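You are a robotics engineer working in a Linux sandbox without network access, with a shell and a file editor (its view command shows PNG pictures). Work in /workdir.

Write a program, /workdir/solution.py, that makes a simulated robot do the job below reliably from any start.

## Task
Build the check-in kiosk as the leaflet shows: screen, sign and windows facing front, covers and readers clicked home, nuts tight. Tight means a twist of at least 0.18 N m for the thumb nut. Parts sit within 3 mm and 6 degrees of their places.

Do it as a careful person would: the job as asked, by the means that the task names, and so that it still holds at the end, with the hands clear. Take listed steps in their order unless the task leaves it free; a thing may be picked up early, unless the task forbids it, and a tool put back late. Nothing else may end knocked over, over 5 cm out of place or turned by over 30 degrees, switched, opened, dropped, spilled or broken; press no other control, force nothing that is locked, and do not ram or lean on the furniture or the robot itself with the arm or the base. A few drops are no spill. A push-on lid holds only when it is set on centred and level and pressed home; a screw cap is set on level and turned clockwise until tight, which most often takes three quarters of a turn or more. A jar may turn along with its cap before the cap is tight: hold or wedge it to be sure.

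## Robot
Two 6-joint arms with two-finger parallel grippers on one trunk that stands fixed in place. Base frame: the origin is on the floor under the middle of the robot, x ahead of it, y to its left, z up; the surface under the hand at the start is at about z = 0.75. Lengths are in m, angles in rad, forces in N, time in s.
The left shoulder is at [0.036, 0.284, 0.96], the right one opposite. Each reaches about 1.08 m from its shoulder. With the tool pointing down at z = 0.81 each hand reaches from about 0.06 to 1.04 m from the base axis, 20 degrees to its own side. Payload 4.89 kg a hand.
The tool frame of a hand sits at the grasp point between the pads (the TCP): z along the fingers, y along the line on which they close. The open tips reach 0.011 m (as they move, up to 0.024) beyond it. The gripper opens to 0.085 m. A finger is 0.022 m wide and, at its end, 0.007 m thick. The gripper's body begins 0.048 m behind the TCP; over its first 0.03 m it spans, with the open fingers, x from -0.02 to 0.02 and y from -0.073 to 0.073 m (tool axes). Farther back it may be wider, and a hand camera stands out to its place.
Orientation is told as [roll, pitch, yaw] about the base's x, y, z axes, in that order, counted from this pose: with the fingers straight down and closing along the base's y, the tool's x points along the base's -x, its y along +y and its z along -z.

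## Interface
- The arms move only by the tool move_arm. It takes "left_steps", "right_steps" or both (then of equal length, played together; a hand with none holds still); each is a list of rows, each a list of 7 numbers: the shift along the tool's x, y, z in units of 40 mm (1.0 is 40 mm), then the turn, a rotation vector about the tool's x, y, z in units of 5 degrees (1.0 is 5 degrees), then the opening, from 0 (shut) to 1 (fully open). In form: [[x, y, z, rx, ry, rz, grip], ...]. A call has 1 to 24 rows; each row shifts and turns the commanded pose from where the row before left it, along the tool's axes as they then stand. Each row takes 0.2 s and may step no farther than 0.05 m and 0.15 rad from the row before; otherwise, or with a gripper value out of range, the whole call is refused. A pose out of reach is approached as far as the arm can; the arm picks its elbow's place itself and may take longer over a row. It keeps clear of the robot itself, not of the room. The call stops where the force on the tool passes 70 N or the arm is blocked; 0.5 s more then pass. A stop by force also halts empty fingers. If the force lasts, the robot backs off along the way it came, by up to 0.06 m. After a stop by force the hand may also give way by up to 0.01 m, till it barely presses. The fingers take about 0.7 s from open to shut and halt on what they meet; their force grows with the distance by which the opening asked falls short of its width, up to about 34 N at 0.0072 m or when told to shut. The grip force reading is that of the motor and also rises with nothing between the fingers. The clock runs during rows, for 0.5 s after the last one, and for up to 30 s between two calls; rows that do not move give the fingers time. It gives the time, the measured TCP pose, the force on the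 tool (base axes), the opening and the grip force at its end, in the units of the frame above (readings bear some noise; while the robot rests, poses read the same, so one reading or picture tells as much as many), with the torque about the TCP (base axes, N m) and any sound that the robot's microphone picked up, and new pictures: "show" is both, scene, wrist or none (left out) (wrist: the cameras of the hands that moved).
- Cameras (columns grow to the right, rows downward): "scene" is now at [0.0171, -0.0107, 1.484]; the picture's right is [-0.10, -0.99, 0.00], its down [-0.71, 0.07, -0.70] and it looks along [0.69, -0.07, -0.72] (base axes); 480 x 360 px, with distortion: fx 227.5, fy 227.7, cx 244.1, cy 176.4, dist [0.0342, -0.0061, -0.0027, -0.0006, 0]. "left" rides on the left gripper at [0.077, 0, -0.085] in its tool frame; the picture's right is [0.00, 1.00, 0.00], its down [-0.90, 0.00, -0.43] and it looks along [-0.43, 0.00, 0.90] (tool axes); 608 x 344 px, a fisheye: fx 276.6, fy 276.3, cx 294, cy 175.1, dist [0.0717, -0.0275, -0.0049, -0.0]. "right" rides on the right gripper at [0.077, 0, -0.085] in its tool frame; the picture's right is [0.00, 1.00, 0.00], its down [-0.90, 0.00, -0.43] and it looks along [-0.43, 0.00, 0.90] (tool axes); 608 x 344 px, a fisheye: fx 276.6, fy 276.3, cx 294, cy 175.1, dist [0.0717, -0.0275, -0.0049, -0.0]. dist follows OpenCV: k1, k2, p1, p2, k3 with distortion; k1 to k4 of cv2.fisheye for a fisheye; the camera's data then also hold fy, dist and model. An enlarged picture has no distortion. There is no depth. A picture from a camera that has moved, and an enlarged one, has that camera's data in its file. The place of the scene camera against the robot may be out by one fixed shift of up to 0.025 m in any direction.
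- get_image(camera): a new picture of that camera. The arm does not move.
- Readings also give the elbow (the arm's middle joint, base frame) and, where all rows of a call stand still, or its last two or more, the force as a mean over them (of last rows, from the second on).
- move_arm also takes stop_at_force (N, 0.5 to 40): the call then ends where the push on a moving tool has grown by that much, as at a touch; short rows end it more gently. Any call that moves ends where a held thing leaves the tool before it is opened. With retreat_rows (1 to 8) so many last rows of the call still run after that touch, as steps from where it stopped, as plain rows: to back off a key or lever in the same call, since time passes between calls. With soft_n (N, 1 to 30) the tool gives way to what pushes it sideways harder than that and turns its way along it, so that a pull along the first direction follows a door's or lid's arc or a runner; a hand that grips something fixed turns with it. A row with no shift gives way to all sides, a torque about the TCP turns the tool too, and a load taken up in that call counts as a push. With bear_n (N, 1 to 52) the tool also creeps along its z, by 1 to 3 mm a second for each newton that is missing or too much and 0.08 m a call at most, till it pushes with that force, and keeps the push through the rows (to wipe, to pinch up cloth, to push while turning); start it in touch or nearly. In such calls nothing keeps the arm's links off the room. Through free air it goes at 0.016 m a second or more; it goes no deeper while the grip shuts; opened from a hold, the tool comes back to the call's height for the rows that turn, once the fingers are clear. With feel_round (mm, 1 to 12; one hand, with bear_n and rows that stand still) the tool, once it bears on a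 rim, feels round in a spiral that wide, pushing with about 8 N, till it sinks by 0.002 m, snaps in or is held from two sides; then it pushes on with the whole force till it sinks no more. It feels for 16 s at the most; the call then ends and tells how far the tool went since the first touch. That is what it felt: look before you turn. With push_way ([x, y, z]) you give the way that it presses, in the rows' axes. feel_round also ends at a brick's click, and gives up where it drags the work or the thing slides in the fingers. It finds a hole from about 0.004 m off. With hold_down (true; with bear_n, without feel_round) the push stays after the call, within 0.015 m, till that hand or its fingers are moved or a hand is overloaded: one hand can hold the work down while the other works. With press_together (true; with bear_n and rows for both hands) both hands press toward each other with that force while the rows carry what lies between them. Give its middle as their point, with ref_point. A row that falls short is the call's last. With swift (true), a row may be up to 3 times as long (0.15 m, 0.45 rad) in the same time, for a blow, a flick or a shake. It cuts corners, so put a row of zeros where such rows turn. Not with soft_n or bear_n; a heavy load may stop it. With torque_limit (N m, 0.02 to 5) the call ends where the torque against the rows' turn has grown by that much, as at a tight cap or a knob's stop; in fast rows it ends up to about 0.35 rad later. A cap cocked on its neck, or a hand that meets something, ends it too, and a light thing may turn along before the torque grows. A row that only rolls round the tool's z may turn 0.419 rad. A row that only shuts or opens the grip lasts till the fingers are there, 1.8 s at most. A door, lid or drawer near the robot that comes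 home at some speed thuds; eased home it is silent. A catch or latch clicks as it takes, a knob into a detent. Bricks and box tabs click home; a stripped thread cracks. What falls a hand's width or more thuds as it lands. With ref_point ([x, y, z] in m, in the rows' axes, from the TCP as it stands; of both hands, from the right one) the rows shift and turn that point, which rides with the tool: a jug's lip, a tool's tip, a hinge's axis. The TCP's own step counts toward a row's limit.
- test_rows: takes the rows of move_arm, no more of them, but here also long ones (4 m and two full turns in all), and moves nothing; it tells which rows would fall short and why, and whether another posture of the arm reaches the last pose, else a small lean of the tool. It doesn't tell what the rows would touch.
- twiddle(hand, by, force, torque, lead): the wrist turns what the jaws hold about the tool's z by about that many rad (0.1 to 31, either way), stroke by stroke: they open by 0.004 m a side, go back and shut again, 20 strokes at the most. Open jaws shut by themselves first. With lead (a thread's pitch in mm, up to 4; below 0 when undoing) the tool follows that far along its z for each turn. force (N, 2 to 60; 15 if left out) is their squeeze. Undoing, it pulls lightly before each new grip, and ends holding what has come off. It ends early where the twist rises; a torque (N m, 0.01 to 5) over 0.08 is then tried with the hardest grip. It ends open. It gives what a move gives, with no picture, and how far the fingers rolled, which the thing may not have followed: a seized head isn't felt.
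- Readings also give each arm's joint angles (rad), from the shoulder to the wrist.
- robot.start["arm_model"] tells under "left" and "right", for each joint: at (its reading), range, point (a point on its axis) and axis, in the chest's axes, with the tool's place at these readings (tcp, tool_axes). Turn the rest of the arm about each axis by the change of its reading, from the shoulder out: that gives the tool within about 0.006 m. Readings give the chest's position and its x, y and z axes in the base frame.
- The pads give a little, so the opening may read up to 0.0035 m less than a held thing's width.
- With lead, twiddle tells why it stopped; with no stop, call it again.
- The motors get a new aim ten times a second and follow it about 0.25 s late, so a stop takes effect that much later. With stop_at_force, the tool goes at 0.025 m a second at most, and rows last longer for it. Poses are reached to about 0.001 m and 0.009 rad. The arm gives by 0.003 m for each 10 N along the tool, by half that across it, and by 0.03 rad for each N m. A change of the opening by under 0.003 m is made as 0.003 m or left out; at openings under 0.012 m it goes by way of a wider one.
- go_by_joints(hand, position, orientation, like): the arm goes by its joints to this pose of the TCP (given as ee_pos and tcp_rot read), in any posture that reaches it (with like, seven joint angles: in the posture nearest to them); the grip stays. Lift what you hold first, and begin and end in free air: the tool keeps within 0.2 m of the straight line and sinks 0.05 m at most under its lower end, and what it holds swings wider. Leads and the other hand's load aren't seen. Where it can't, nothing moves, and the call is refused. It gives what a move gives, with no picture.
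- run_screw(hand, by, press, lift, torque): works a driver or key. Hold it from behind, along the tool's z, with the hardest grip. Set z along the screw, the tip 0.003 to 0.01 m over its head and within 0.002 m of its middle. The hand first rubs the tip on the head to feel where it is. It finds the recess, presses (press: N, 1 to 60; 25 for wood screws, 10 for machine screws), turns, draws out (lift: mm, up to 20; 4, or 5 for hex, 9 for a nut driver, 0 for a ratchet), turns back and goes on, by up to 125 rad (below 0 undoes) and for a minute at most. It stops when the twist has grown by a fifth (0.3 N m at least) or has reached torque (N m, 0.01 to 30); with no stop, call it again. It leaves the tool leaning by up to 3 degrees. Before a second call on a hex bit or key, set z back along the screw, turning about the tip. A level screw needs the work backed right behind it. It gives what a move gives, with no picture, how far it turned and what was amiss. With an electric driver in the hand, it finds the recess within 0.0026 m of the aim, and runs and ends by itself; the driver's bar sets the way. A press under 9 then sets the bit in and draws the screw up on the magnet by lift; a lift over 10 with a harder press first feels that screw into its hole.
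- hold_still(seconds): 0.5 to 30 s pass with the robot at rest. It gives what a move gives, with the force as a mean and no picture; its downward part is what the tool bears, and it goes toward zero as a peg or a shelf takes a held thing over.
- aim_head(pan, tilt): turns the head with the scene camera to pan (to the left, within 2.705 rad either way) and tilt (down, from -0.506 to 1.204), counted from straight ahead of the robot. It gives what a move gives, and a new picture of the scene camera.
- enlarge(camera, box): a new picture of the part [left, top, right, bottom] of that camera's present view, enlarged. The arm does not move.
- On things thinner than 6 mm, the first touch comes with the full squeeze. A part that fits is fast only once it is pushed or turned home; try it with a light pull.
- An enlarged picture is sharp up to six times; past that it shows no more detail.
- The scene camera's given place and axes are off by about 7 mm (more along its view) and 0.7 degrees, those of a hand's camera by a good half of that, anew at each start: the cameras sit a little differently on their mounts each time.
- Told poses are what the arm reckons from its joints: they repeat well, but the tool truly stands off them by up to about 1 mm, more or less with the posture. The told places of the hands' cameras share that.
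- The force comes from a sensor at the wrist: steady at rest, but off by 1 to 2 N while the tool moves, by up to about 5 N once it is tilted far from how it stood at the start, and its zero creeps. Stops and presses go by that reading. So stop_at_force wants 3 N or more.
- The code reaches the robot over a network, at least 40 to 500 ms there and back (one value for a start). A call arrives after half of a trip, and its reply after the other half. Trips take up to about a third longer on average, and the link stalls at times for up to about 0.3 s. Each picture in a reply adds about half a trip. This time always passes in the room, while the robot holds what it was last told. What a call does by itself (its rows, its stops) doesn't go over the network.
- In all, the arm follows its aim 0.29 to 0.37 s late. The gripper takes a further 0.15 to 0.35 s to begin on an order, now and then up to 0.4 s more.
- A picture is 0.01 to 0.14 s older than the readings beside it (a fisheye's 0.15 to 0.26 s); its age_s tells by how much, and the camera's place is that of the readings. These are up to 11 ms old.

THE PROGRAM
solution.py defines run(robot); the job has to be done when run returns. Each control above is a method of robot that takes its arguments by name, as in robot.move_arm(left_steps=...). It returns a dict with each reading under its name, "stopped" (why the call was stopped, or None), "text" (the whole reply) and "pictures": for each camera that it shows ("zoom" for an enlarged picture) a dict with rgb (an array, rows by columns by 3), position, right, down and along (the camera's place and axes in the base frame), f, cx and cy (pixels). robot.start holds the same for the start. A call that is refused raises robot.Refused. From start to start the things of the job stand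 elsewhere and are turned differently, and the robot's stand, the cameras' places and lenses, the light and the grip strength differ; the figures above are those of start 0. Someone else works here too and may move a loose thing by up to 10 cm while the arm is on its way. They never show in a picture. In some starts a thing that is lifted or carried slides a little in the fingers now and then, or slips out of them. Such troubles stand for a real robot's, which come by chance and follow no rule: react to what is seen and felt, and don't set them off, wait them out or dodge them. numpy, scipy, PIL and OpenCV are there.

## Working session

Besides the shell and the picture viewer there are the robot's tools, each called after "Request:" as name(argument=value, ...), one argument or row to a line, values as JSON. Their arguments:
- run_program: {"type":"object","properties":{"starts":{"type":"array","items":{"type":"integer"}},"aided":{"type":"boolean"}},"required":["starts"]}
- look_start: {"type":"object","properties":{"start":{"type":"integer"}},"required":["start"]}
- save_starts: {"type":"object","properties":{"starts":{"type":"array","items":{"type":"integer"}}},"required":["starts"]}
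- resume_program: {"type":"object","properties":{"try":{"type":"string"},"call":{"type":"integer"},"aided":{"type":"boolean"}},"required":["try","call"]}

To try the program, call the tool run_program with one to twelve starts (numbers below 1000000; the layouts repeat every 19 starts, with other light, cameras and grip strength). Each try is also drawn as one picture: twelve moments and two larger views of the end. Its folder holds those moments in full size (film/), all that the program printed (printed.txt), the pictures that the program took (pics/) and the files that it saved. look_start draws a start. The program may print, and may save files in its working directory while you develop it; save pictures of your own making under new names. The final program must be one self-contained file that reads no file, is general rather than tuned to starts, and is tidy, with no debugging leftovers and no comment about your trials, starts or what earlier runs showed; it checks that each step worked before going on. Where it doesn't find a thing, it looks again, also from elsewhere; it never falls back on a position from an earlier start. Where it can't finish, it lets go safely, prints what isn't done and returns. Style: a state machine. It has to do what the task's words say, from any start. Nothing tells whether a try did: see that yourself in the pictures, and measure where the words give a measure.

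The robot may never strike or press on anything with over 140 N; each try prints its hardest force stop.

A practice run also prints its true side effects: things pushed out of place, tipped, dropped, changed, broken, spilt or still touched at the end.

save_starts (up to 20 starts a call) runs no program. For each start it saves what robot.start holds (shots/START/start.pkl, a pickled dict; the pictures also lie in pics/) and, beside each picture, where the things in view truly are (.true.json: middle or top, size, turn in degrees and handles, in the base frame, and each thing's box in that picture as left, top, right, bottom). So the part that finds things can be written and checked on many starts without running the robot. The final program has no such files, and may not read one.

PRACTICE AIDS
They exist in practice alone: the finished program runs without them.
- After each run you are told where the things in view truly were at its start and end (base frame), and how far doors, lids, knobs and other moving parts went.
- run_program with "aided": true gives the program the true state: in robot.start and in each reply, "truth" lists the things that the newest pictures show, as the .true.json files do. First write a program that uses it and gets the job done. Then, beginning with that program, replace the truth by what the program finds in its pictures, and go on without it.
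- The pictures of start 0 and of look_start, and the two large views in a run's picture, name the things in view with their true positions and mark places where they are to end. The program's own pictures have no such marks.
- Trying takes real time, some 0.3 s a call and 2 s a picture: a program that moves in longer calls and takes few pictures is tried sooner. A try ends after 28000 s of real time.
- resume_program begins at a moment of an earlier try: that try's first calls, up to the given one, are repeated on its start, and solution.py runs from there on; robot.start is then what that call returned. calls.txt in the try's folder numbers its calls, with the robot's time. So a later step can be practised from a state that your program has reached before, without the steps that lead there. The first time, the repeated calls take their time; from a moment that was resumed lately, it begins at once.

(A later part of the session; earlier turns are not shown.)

Request:
run_program(
  starts=[87,88,89,90,91,92],
)

```text
start 87: the program ran to its end; ended at 1901 s after 731 calls; force stops 0; side effects: none; picture: runs/057_start87/film.png
truly, at the start (base frame, m): kiosk base middle [0.678, -0.115, 0.772], turned 5.0 degrees; ballast block middle [0.512, -0.314, 0.774], turned 60.0 degrees; ballast block middle [0.578, -0.553, 0.765], turned 15.0 degrees; power pack middle [0.491, -0.526, 0.771], turned 2.0 degrees; frame post middle [0.715, 0.308, 0.845], turned -90.0 degrees; frame post middle [0.715, 0.116, 0.845], turned -90.0 degrees; tablet sill middle [0.6, 0.212, 0.767], turned -90.0 degrees; check-in tablet middle [0.78, 0.212, 0.811], turned -90.0 degrees; frame rail middle [0.653, 0.212, 0.769], turned -90.0 degrees; header sign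 middle [0.715, 0.212, 0.782], turned -90.0 degrees; label roll middle [0.61, -0.486, 0.773], turned -163.0 degrees; stylus holder middle [0.843, -0.479, 0.761], turned -18.0 degrees; stylus middle [0.767, -0.337, 0.806], turned -90.0 degrees; ballast cover middle [0.535, 0.212, 0.777], turned -90.0 degrees; thumb nut middle [0.543, -0.372, 0.766], turned -90.0 degrees; thumb nut middle [0.543, -0.452, 0.766], turned -90.0 degrees
truly, at the end (base frame, m): kiosk base middle [0.678, -0.115, 0.772], turned 5.0 degrees; ballast block middle [0.603, -0.052, 0.779], turned 5.0 degrees; ballast block middle [0.742, -0.041, 0.779], turned 4.0 degrees; frame post middle [0.77, -0.107, 0.85], turned -175.0 degrees; frame post middle [0.586, -0.122, 0.85], turned 4.0 degrees; tablet sill middle [0.678, -0.115, 0.8], turned 5.0 degrees; check-in tablet middle [0.677, -0.115, 0.86], turned 5.0 degrees; frame rail middle [0.678, -0.114, 0.924], turned 5.0 degrees; header sign middle [0.678, -0.114, 0.949], turned 5.0 degrees; label roll middle [0.589, -0.188, 0.783], turned -46.0 degrees; stylus holder middle [0.783, -0.172, 0.784], turned 95.0 degrees; stylus middle [0.783, -0.172, 0.815], turned 29.0 degrees; ballast cover middle [0.672, -0.047, 0.782], turned 5.0 degrees; thumb nut middle [0.586, -0.122, 0.933], turned -83.0 degrees; thumb nut middle [0.77, -0.107, 0.933], turned -86.0 degrees; printer cover middle [0.589, -0.188, 0.784], turned 6.0 degrees

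start 88: the program ran to its end; ended at 2617 s after 928 calls; force stops 0; side effects: none; picture: runs/057_start88/film.png
truly, at the start (base frame, m): kiosk base middle [0.756, 0.057, 0.772], turned 78.0 degrees; ballast block middle [0.518, -0.237, 0.764], turned -112.0 degrees; ballast block middle [0.651, -0.373, 0.774], turned 178.0 degrees; power pack middle [0.526, -0.155, 0.764], turned 101.0 degrees; frame post middle [0.765, 0.458, 0.845], turned -90.0 degrees; frame post middle [0.765, 0.266, 0.845], turned -90.0 degrees; tablet sill middle [0.628, 0.54, 0.758], turned -8.0 degrees; check-in tablet middle [0.83, 0.362, 0.811], turned -90.0 degrees; frame rail middle [0.703, 0.362, 0.769], turned -90.0 degrees; header sign middle [0.765, 0.362, 0.782], turned -90.0 degrees; label roll middle [0.586, -0.441, 0.764], turned -28.0 degrees; stylus holder middle [0.831, -0.373, 0.779], turned 15.0 degrees; stylus middle [0.817, -0.187, 0.806], turned -90.0 degrees; ballast cover middle [0.585, 0.362, 0.777], turned -90.0 degrees; thumb nut middle [0.593, -0.222, 0.766], turned -90.0 degrees; thumb nut middle [0.593, -0.302, 0.766], turned -90.0 degrees
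truly, at the end (base frame, m): kiosk base middle [0.724, 0.064, 0.772], turned 78.0 degrees; ballast block middle [0.643, 0.009, 0.779], turned 78.0 degrees; ballast block middle [0.672, 0.147, 0.779], turned -102.0 degrees; power pack middle [0.658, 0.078, 0.779], turned 78.0 degrees; frame post middle [0.743, 0.154, 0.85], turned -103.0 degrees; frame post middle [0.705, -0.026, 0.85], turned -102.0 degrees; tablet sill middle [0.724, 0.065, 0.8], turned -102.0 degrees; check-in tablet middle [0.724, 0.064, 0.86], turned 78.0 degrees; frame rail middle [0.724, 0.065, 0.924], turned 79.0 degrees; header sign middle [0.724, 0.065, 0.949], turned 79.0 degrees; label roll middle [0.77, -0.041, 0.783], turned 170.0 degrees; stylus holder middle [0.809, 0.148, 0.784], turned -12.0 degrees; stylus middle [0.809, 0.149, 0.815], turned -165.0 degrees; ballast cover middle [0.657, 0.078, 0.782], turned 78.0 degrees; thumb nut middle [0.705, -0.026, 0.933], turned -179.0 degrees; thumb nut middle [0.743, 0.154, 0.933], turned -65.0 degrees

start 89: the program ran to its end; ended at 1943 s after 715 calls; force stops 0; side effects: none; picture: runs/057_start89/film.png
truly, at the start (base frame, m): kiosk base middle [0.69, -0.042, 0.772], turned -91.0 degrees; ballast block middle [0.522, -0.481, 0.774], turned -170.0 degrees; ballast block middle [0.532, -0.098, 0.765], turned 104.0 degrees; power pack middle [0.606, -0.361, 0.774], turned 0.0 degrees; frame post middle [0.716, 0.337, 0.845], turned -89.0 degrees; frame post middle [0.72, 0.145, 0.845], turned -89.0 degrees; tablet sill middle [0.603, 0.239, 0.767], turned -89.0 degrees; check-in tablet middle [0.783, 0.242, 0.811], turned -89.0 degrees; frame rail middle [0.656, 0.24, 0.769], turned -89.0 degrees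; header sign middle [0.718, 0.241, 0.782], turned -89.0 degrees; label roll middle [0.599, -0.29, 0.773], turned -97.0 degrees; stylus holder middle [0.819, -0.208, 0.77], turned 173.0 degrees; stylus middle [0.767, -0.287, 0.806], turned -90.0 degrees; ballast cover middle [0.521, 0.234, 0.777], turned 99.0 degrees; thumb nut middle [0.543, -0.322, 0.766], turned -90.0 degrees; thumb nut middle [0.543, -0.402, 0.766], turned -90.0 degrees
truly, at the end (base frame, m): kiosk base middle [0.69, -0.042, 0.772], turned -91.0 degrees; ballast block middle [0.76, 0.027, 0.779], turned 88.0 degrees; power pack middle [0.758, -0.043, 0.779], turned 89.0 degrees; frame post middle [0.688, -0.133, 0.85], turned 89.0 degrees; frame post middle [0.692, 0.05, 0.85], turned -92.0 degrees; tablet sill middle [0.69, -0.041, 0.8], turned -91.0 degrees; check-in tablet middle [0.69, -0.041, 0.86], turned -91.0 degrees; frame rail middle [0.69, -0.041, 0.925], turned -91.0 degrees; header sign middle [0.69, -0.041, 0.949], turned -91.0 degrees; label roll middle [0.626, 0.054, 0.783], turned -78.0 degrees; stylus holder middle [0.622, -0.14, 0.784], turned 179.0 degrees; stylus middle [0.623, -0.141, 0.815], turned -91.0 degrees; ballast cover middle [0.758, -0.043, 0.782], turned 89.0 degrees; thumb nut middle [0.692, 0.05, 0.933], turned -115.0 degrees; thumb nut middle [0.688, -0.132, 0.934], turned -75.0 degrees; printer cover middle [0.626, 0.054, 0.784], turned -91.0 degrees

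start 90: the program ran to its end; ended at 2031 s after 709 calls; force stops 0; side effects: none; picture: runs/057_start90/film.png
truly, at the start (base frame, m): kiosk base middle [0.601, -0.122, 0.772], turned 100.0 degrees; ballast block middle [0.541, -0.633, 0.765], turned 94.0 degrees; ballast block middle [0.43, -0.378, 0.769], turned -128.0 degrees; power pack middle [0.671, -0.312, 0.769], turned -32.0 degrees; frame post middle [0.665, 0.258, 0.845], turned -90.0 degrees; frame post middle [0.665, 0.066, 0.845], turned -90.0 degrees; tablet sill middle [0.425, 0.163, 0.758], turned -93.0 degrees; check-in tablet middle [0.73, 0.162, 0.811], turned -90.0 degrees; frame rail middle [0.603, 0.162, 0.769], turned -90.0 degrees; header sign middle [0.665, 0.162, 0.782], turned -90.0 degrees; label roll middle [0.554, -0.396, 0.773], turned -168.0 degrees; stylus holder middle [0.748, -0.3, 0.77], turned 125.0 degrees; stylus middle [0.717, -0.387, 0.806], turned -90.0 degrees; ballast cover middle [0.485, 0.162, 0.777], turned -90.0 degrees; thumb nut middle [0.493, -0.422, 0.766], turned -90.0 degrees; thumb nut middle [0.476, -0.479, 0.766], turned -23.0 degrees
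truly, at the end (base frame, m): kiosk base middle [0.601, -0.122, 0.772], turned 100.0 degrees; ballast block middle [0.545, -0.202, 0.779], turned -81.0 degrees; power pack middle [0.534, -0.133, 0.779], turned 100.0 degrees; frame post middle [0.586, -0.031, 0.85], turned -81.0 degrees; frame post middle [0.616, -0.212, 0.85], turned -81.0 degrees; tablet sill middle [0.601, -0.121, 0.8], turned -80.0 degrees; check-in tablet middle [0.601, -0.122, 0.86], turned 100.0 degrees; frame rail middle [0.601, -0.122, 0.924], turned -80.0 degrees; header sign middle [0.601, -0.122, 0.949], turned 100.0 degrees; label roll middle [0.681, -0.204, 0.783], turned 65.0 degrees; stylus holder middle [0.65, -0.012, 0.784], turned -80.0 degrees; stylus middle [0.648, -0.012, 0.816], turned -92.0 degrees; ballast cover middle [0.534, -0.133, 0.782], turned -80.0 degrees; thumb nut middle [0.616, -0.212, 0.933], turned -121.0 degrees; thumb nut middle [0.586, -0.031, 0.933], turned 2.0 degrees; printer cover middle [0.681, -0.204, 0.784], turned 100.0 degrees

start 91: the program ran to its end; ended at 1896 s after 729 calls; force stops 0; side effects: none; picture: runs/057_start91/film.png
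truly, at the start (base frame, m): kiosk base middle [0.811, -0.116, 0.772], turned -90.0 degrees; ballast block middle [0.674, -0.236, 0.765], turned 83.0 degrees; ballast block middle [0.579, -0.463, 0.77], turned -17.0 degrees; power pack middle [0.671, -0.655, 0.765], turned -35.0 degrees; frame post middle [0.815, 0.258, 0.845], turned -90.0 degrees; frame post middle [0.815, 0.066, 0.845], turned -90.0 degrees; tablet sill middle [0.628, -0.099, 0.758], turned 63.0 degrees; check-in tablet middle [0.88, 0.162, 0.811], turned -90.0 degrees; frame rail middle [0.753, 0.162, 0.769], turned -90.0 degrees; header sign middle [0.815, 0.162, 0.782], turned -90.0 degrees; label roll middle [0.751, -0.613, 0.764], turned 17.0 degrees; stylus holder middle [0.896, -0.324, 0.779], turned 171.0 degrees; stylus middle [0.861, -0.341, 0.806], turned -88.0 degrees; ballast cover middle [0.635, 0.162, 0.777], turned -90.0 degrees; thumb nut middle [0.639, -0.383, 0.766], turned -88.0 degrees; thumb nut middle [0.641, -0.463, 0.766], turned -88.0 degrees
truly, at the end (base frame, m): kiosk base middle [0.811, -0.116, 0.772], turned -90.0 degrees; ballast block middle [0.879, -0.045, 0.779], turned 90.0 degrees; ballast block middle [0.879, -0.185, 0.779], turned 90.0 degrees; power pack middle [0.879, -0.116, 0.779], turned 90.0 degrees; frame post middle [0.811, -0.208, 0.85], turned -91.0 degrees; frame post middle [0.811, -0.024, 0.85], turned -91.0 degrees; tablet sill middle [0.811, -0.116, 0.8], turned 90.0 degrees; check-in tablet middle [0.811, -0.115, 0.86], turned -90.0 degrees; frame rail middle [0.811, -0.116, 0.924], turned -90.0 degrees; header sign middle [0.811, -0.116, 0.949], turned -90.0 degrees; label roll middle [0.745, -0.021, 0.783], turned 55.0 degrees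; stylus holder middle [0.746, -0.216, 0.784], turned -90.0 degrees; stylus middle [0.746, -0.216, 0.815], turned -75.0 degrees; ballast cover middle [0.879, -0.116, 0.782], turned -90.0 degrees; thumb nut middle [0.811, -0.024, 0.933], turned -80.0 degrees; thumb nut middle [0.811, -0.208, 0.933], turned -94.0 degrees

start 92: the program ran to its end; ended at 1955 s after 742 calls; force stops 0; side effects: none; picture: runs/057_start92/film.png
truly, at the start (base frame, m): kiosk base middle [0.745, -0.047, 0.772], turned -84.0 degrees; ballast block middle [0.723, -0.521, 0.764], turned -173.0 degrees; ballast block middle [0.572, -0.511, 0.769], turned 47.0 degrees; power pack middle [0.602, -0.253, 0.774], turned 70.0 degrees; frame post middle [0.765, 0.358, 0.845], turned -90.0 degrees; frame post middle [0.765, 0.166, 0.845], turned -90.0 degrees; tablet sill middle [0.654, 0.326, 0.767], turned -90.0 degrees; check-in tablet middle [0.83, 0.262, 0.811], turned -90.0 degrees; frame rail middle [0.703, 0.262, 0.769], turned -90.0 degrees; header sign middle [0.765, 0.262, 0.782], turned -90.0 degrees; label roll middle [0.654, -0.452, 0.773], turned 168.0 degrees; stylus holder middle [0.997, -0.439, 0.77], turned 138.0 degrees; stylus middle [0.817, -0.287, 0.806], turned -90.0 degrees; ballast cover middle [0.592, 0.228, 0.777], turned -91.0 degrees; thumb nut middle [0.604, -0.339, 0.766], turned 28.0 degrees; thumb nut middle [0.593, -0.402, 0.766], turned -90.0 degrees
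truly, at the end (base frame, m): kiosk base middle [0.745, -0.047, 0.772], turned -84.0 degrees; ballast block middle [0.804, 0.031, 0.779], turned 97.0 degrees; ballast block middle [0.82, -0.108, 0.779], turned 96.0 degrees; power pack middle [0.813, -0.038, 0.779], turned 97.0 degrees; frame post middle [0.755, -0.138, 0.85], turned 96.0 degrees; frame post middle [0.734, 0.045, 0.85], turned -83.0 degrees; tablet sill middle [0.745, -0.046, 0.8], turned -83.0 degrees; check-in tablet middle [0.745, -0.046, 0.86], turned -84.0 degrees; frame rail middle [0.745, -0.046, 0.924], turned -84.0 degrees; header sign middle [0.745, -0.046, 0.949], turned -84.0 degrees; label roll middle [0.668, 0.039, 0.783], turned -157.0 degrees; stylus holder middle [0.691, -0.153, 0.784], turned -174.0 degrees; stylus middle [0.691, -0.152, 0.815], turned -71.0 degrees; ballast cover middle [0.812, -0.039, 0.782], turned -83.0 degrees; thumb nut middle [0.734, 0.045, 0.933], turned -45.0 degrees; thumb nut middle [0.755, -0.138, 0.933], turned -90.0 degrees
```

```bash
cd /workdir; for s in 87 88 89 90 91 92; do echo "== $s"; cat runs/057_start$s/printed.txt | head -20; ls runs/057_start$s runs/057_start$s/film | tr '\n' ' '; echo; done; head -30 runs/057_start87/calls.txt
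```

```text
== 87
runs/057_start87: calls.txt film film.png pics printed.txt solution.py  runs/057_start87/film: 00_0s.png 01_49s.png 02_85s.png 03_180s.png 04_253s.png 05_399s.png 06_574s.png 07_835s.png 08_1024s.png 09_1320s.png 10_1546s.png 11_1901s.png 
== 88
runs/057_start88: calls.txt film film.png pics printed.txt solution.py  runs/057_start88/film: 00_0s.png 01_48s.png 02_99s.png 03_215s.png 04_338s.png 05_527s.png 06_857s.png 07_1061s.png 08_1368s.png 09_1768s.png 10_2194s.png 11_2617s.png 
== 89
runs/057_start89: calls.txt film film.png pics printed.txt solution.py  runs/057_start89/film: 00_0s.png 01_52s.png 02_91s.png 03_188s.png 04_265s.png 05_418s.png 06_597s.png 07_869s.png 08_1097s.png 09_1411s.png 10_1652s.png 11_1943s.png 
== 90
runs/057_start90: calls.txt film film.png pics printed.txt solution.py  runs/057_start90/film: 00_0s.png 01_53s.png 02_93s.png 03_191s.png 04_275s.png 05_435s.png 06_623s.png 07_906s.png 08_1114s.png 09_1462s.png 10_1721s.png 11_2031s.png 
== 91
runs/057_start91: calls.txt film film.png pics printed.txt solution.py  runs/057_start91/film: 00_0s.png 01_47s.png 02_81s.png 03_171s.png 04_274s.png 05_384s.png 06_611s.png 07_796s.png 08_1039s.png 09_1329s.png 10_1552s.png 11_1896s.png 
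== 92
runs/057_start92: calls.txt film film.png pics printed.txt solution.py  runs/057_start92/film: 00_0s.png 01_50s.png 02_87s.png 03_181s.png 04_261s.png 05_412s.png 06_587s.png 07_852s.png 08_1030s.png 09_1360s.png 10_1588s.png 11_1955s.png 
1 1.5 s move_arm
2 2.8 s move_arm
3 6.0 s move_arm
4 8.8 s move_arm
5 8.9 s enlarge
6 10.8 s move_arm
7 10.9 s enlarge
8 12.7 s move_arm
9 12.8 s enlarge
10 14.7 s move_arm
11 14.8 s enlarge
12 17.1 s move_arm
13 17.2 s enlarge
14 19.0 s move_arm
15 19.2 s enlarge
16 21.0 s move_arm
17 21.1 s enlarge
18 23.0 s move_arm
19 23.1 s enlarge
20 25.2 s move_arm
21 25.3 s enlarge
22 27.2 s move_arm
23 27.3 s enlarge
24 29.1 s move_arm
25 29.3 s enlarge
26 31.1 s move_arm
27 31.2 s enlarge
28 33.3 s move_arm
29 33.5 s enlarge
30 35.1 s move_arm
```

View /workdir/runs/057_start87/film.png

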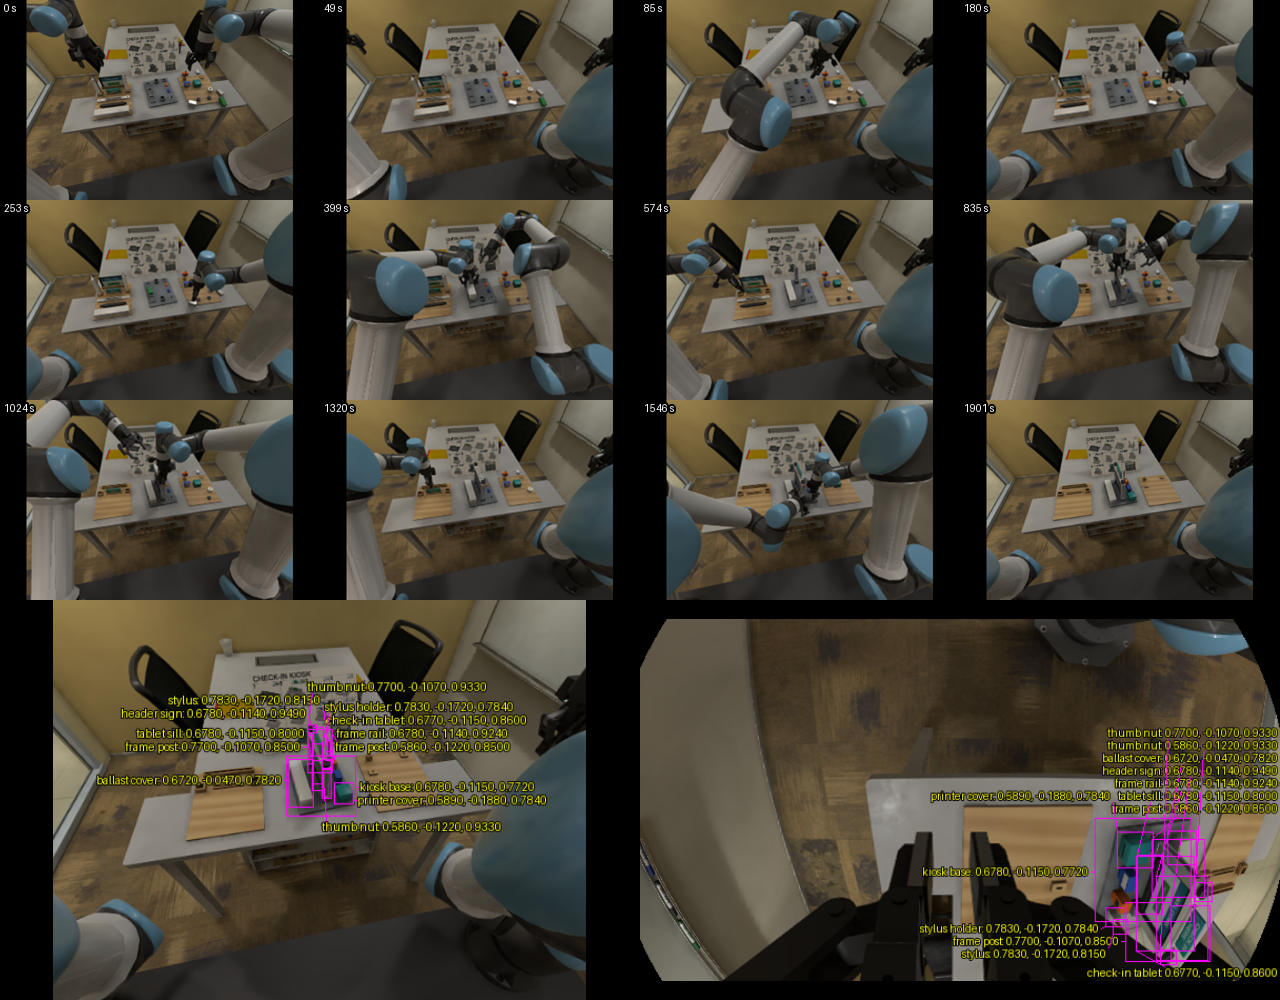

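```bash
cd /workdir; cat > dev/ends.py <<'E'
import sys,glob,os,cv2,numpy as np
rows=[]
for r in sys.argv[2:]:
    fs=sorted(glob.glob('/workdir/runs/%s/pics/*_zoom.png'%r),key=lambda f:int(os.path.basename(f).split('_')[0]))
    pick=[fs[int(k)] for k in sys.argv[1].split(',')]
    ims=[]
    for f in pick:
        im=cv2.imread(f);h,w=im.shape[:2];s=330/max(h,w);im=cv2.resize(im,None,fx=s,fy=s,interpolation=cv2.INTER_AREA)
        c=np.zeros((330,330,3),np.uint8);c[:im.shape[0],:im.shape[1]]=im
        cv2.putText(c,r[-3:]+' '+os.path.basename(f)[:4],(4,14),0,.5,(0,255,255));ims.append(c)
    rows.append(np.hstack(ims))
cv2.imwrite('/workdir/v/a.png',np.vstack(rows))
E
python dev/ends.py ' -14,-11,-10,-6,-2,-1' 057_start87 057_start88 057_start89 057_start90 057_start91 057_start92
```

```text
(no output)
```

View /workdir/v/a.png

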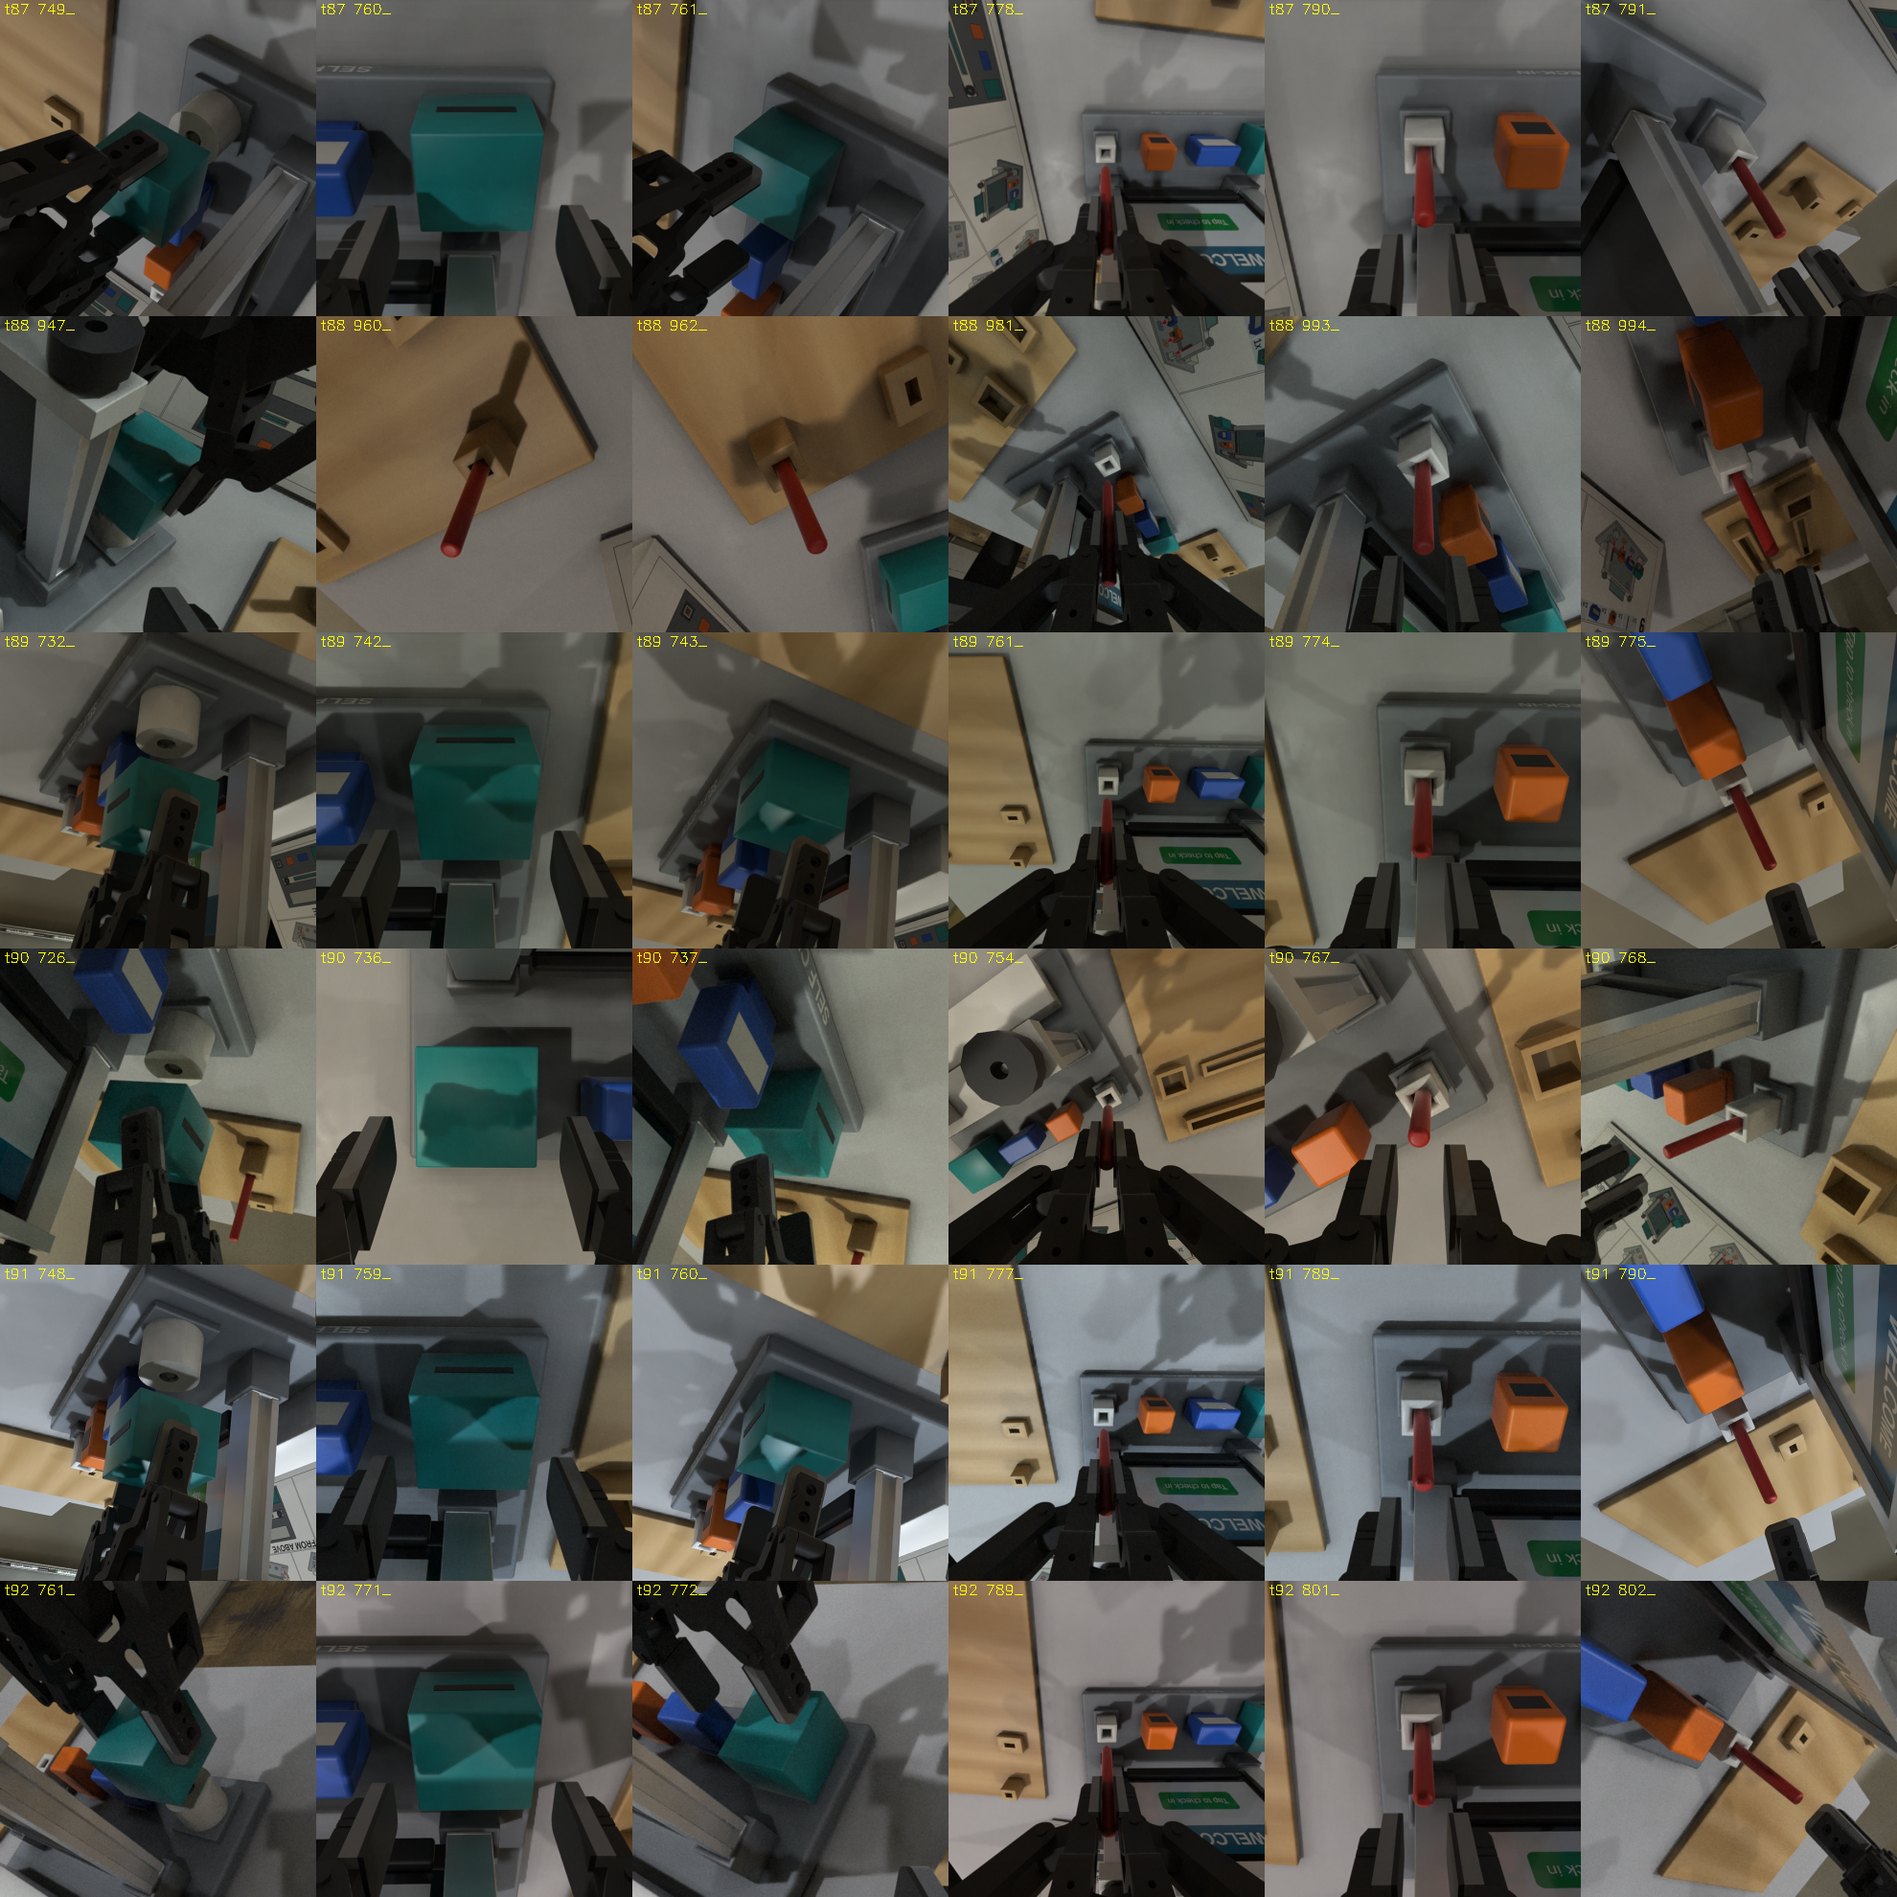

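```bash
cd /workdir; python - <<'E'
import sys,glob,os,cv2,numpy as np
for r,name,a,b in (('057_start88','a',-52,-12),('057_start90','b',-46,-14)):
    fs=sorted(glob.glob('/workdir/runs/%s/pics/*_zoom.png'%r),key=lambda f:int(os.path.basename(f).split('_')[0]))[a:b]
    ims=[]
    for f in fs:
        im=cv2.imread(f);h,w=im.shape[:2];s=200/max(h,w);im=cv2.resize(im,None,fx=s,fy=s,interpolation=cv2.INTER_AREA)
        im=np.clip(im*1.6,0,255).astype(np.uint8)
        c=np.zeros((200,200,3),np.uint8);c[:im.shape[0],:im.shape[1]]=im
        cv2.putText(c,os.path.basename(f)[:4],(4,14),0,.5,(0,255,255));ims.append(c)
    cv2.imwrite('/workdir/v/%s.png'%name,np.vstack([np.hstack(ims[i:i+8]) for i in range(0,len(ims),8)]))
E
```

```text
(no output)
```

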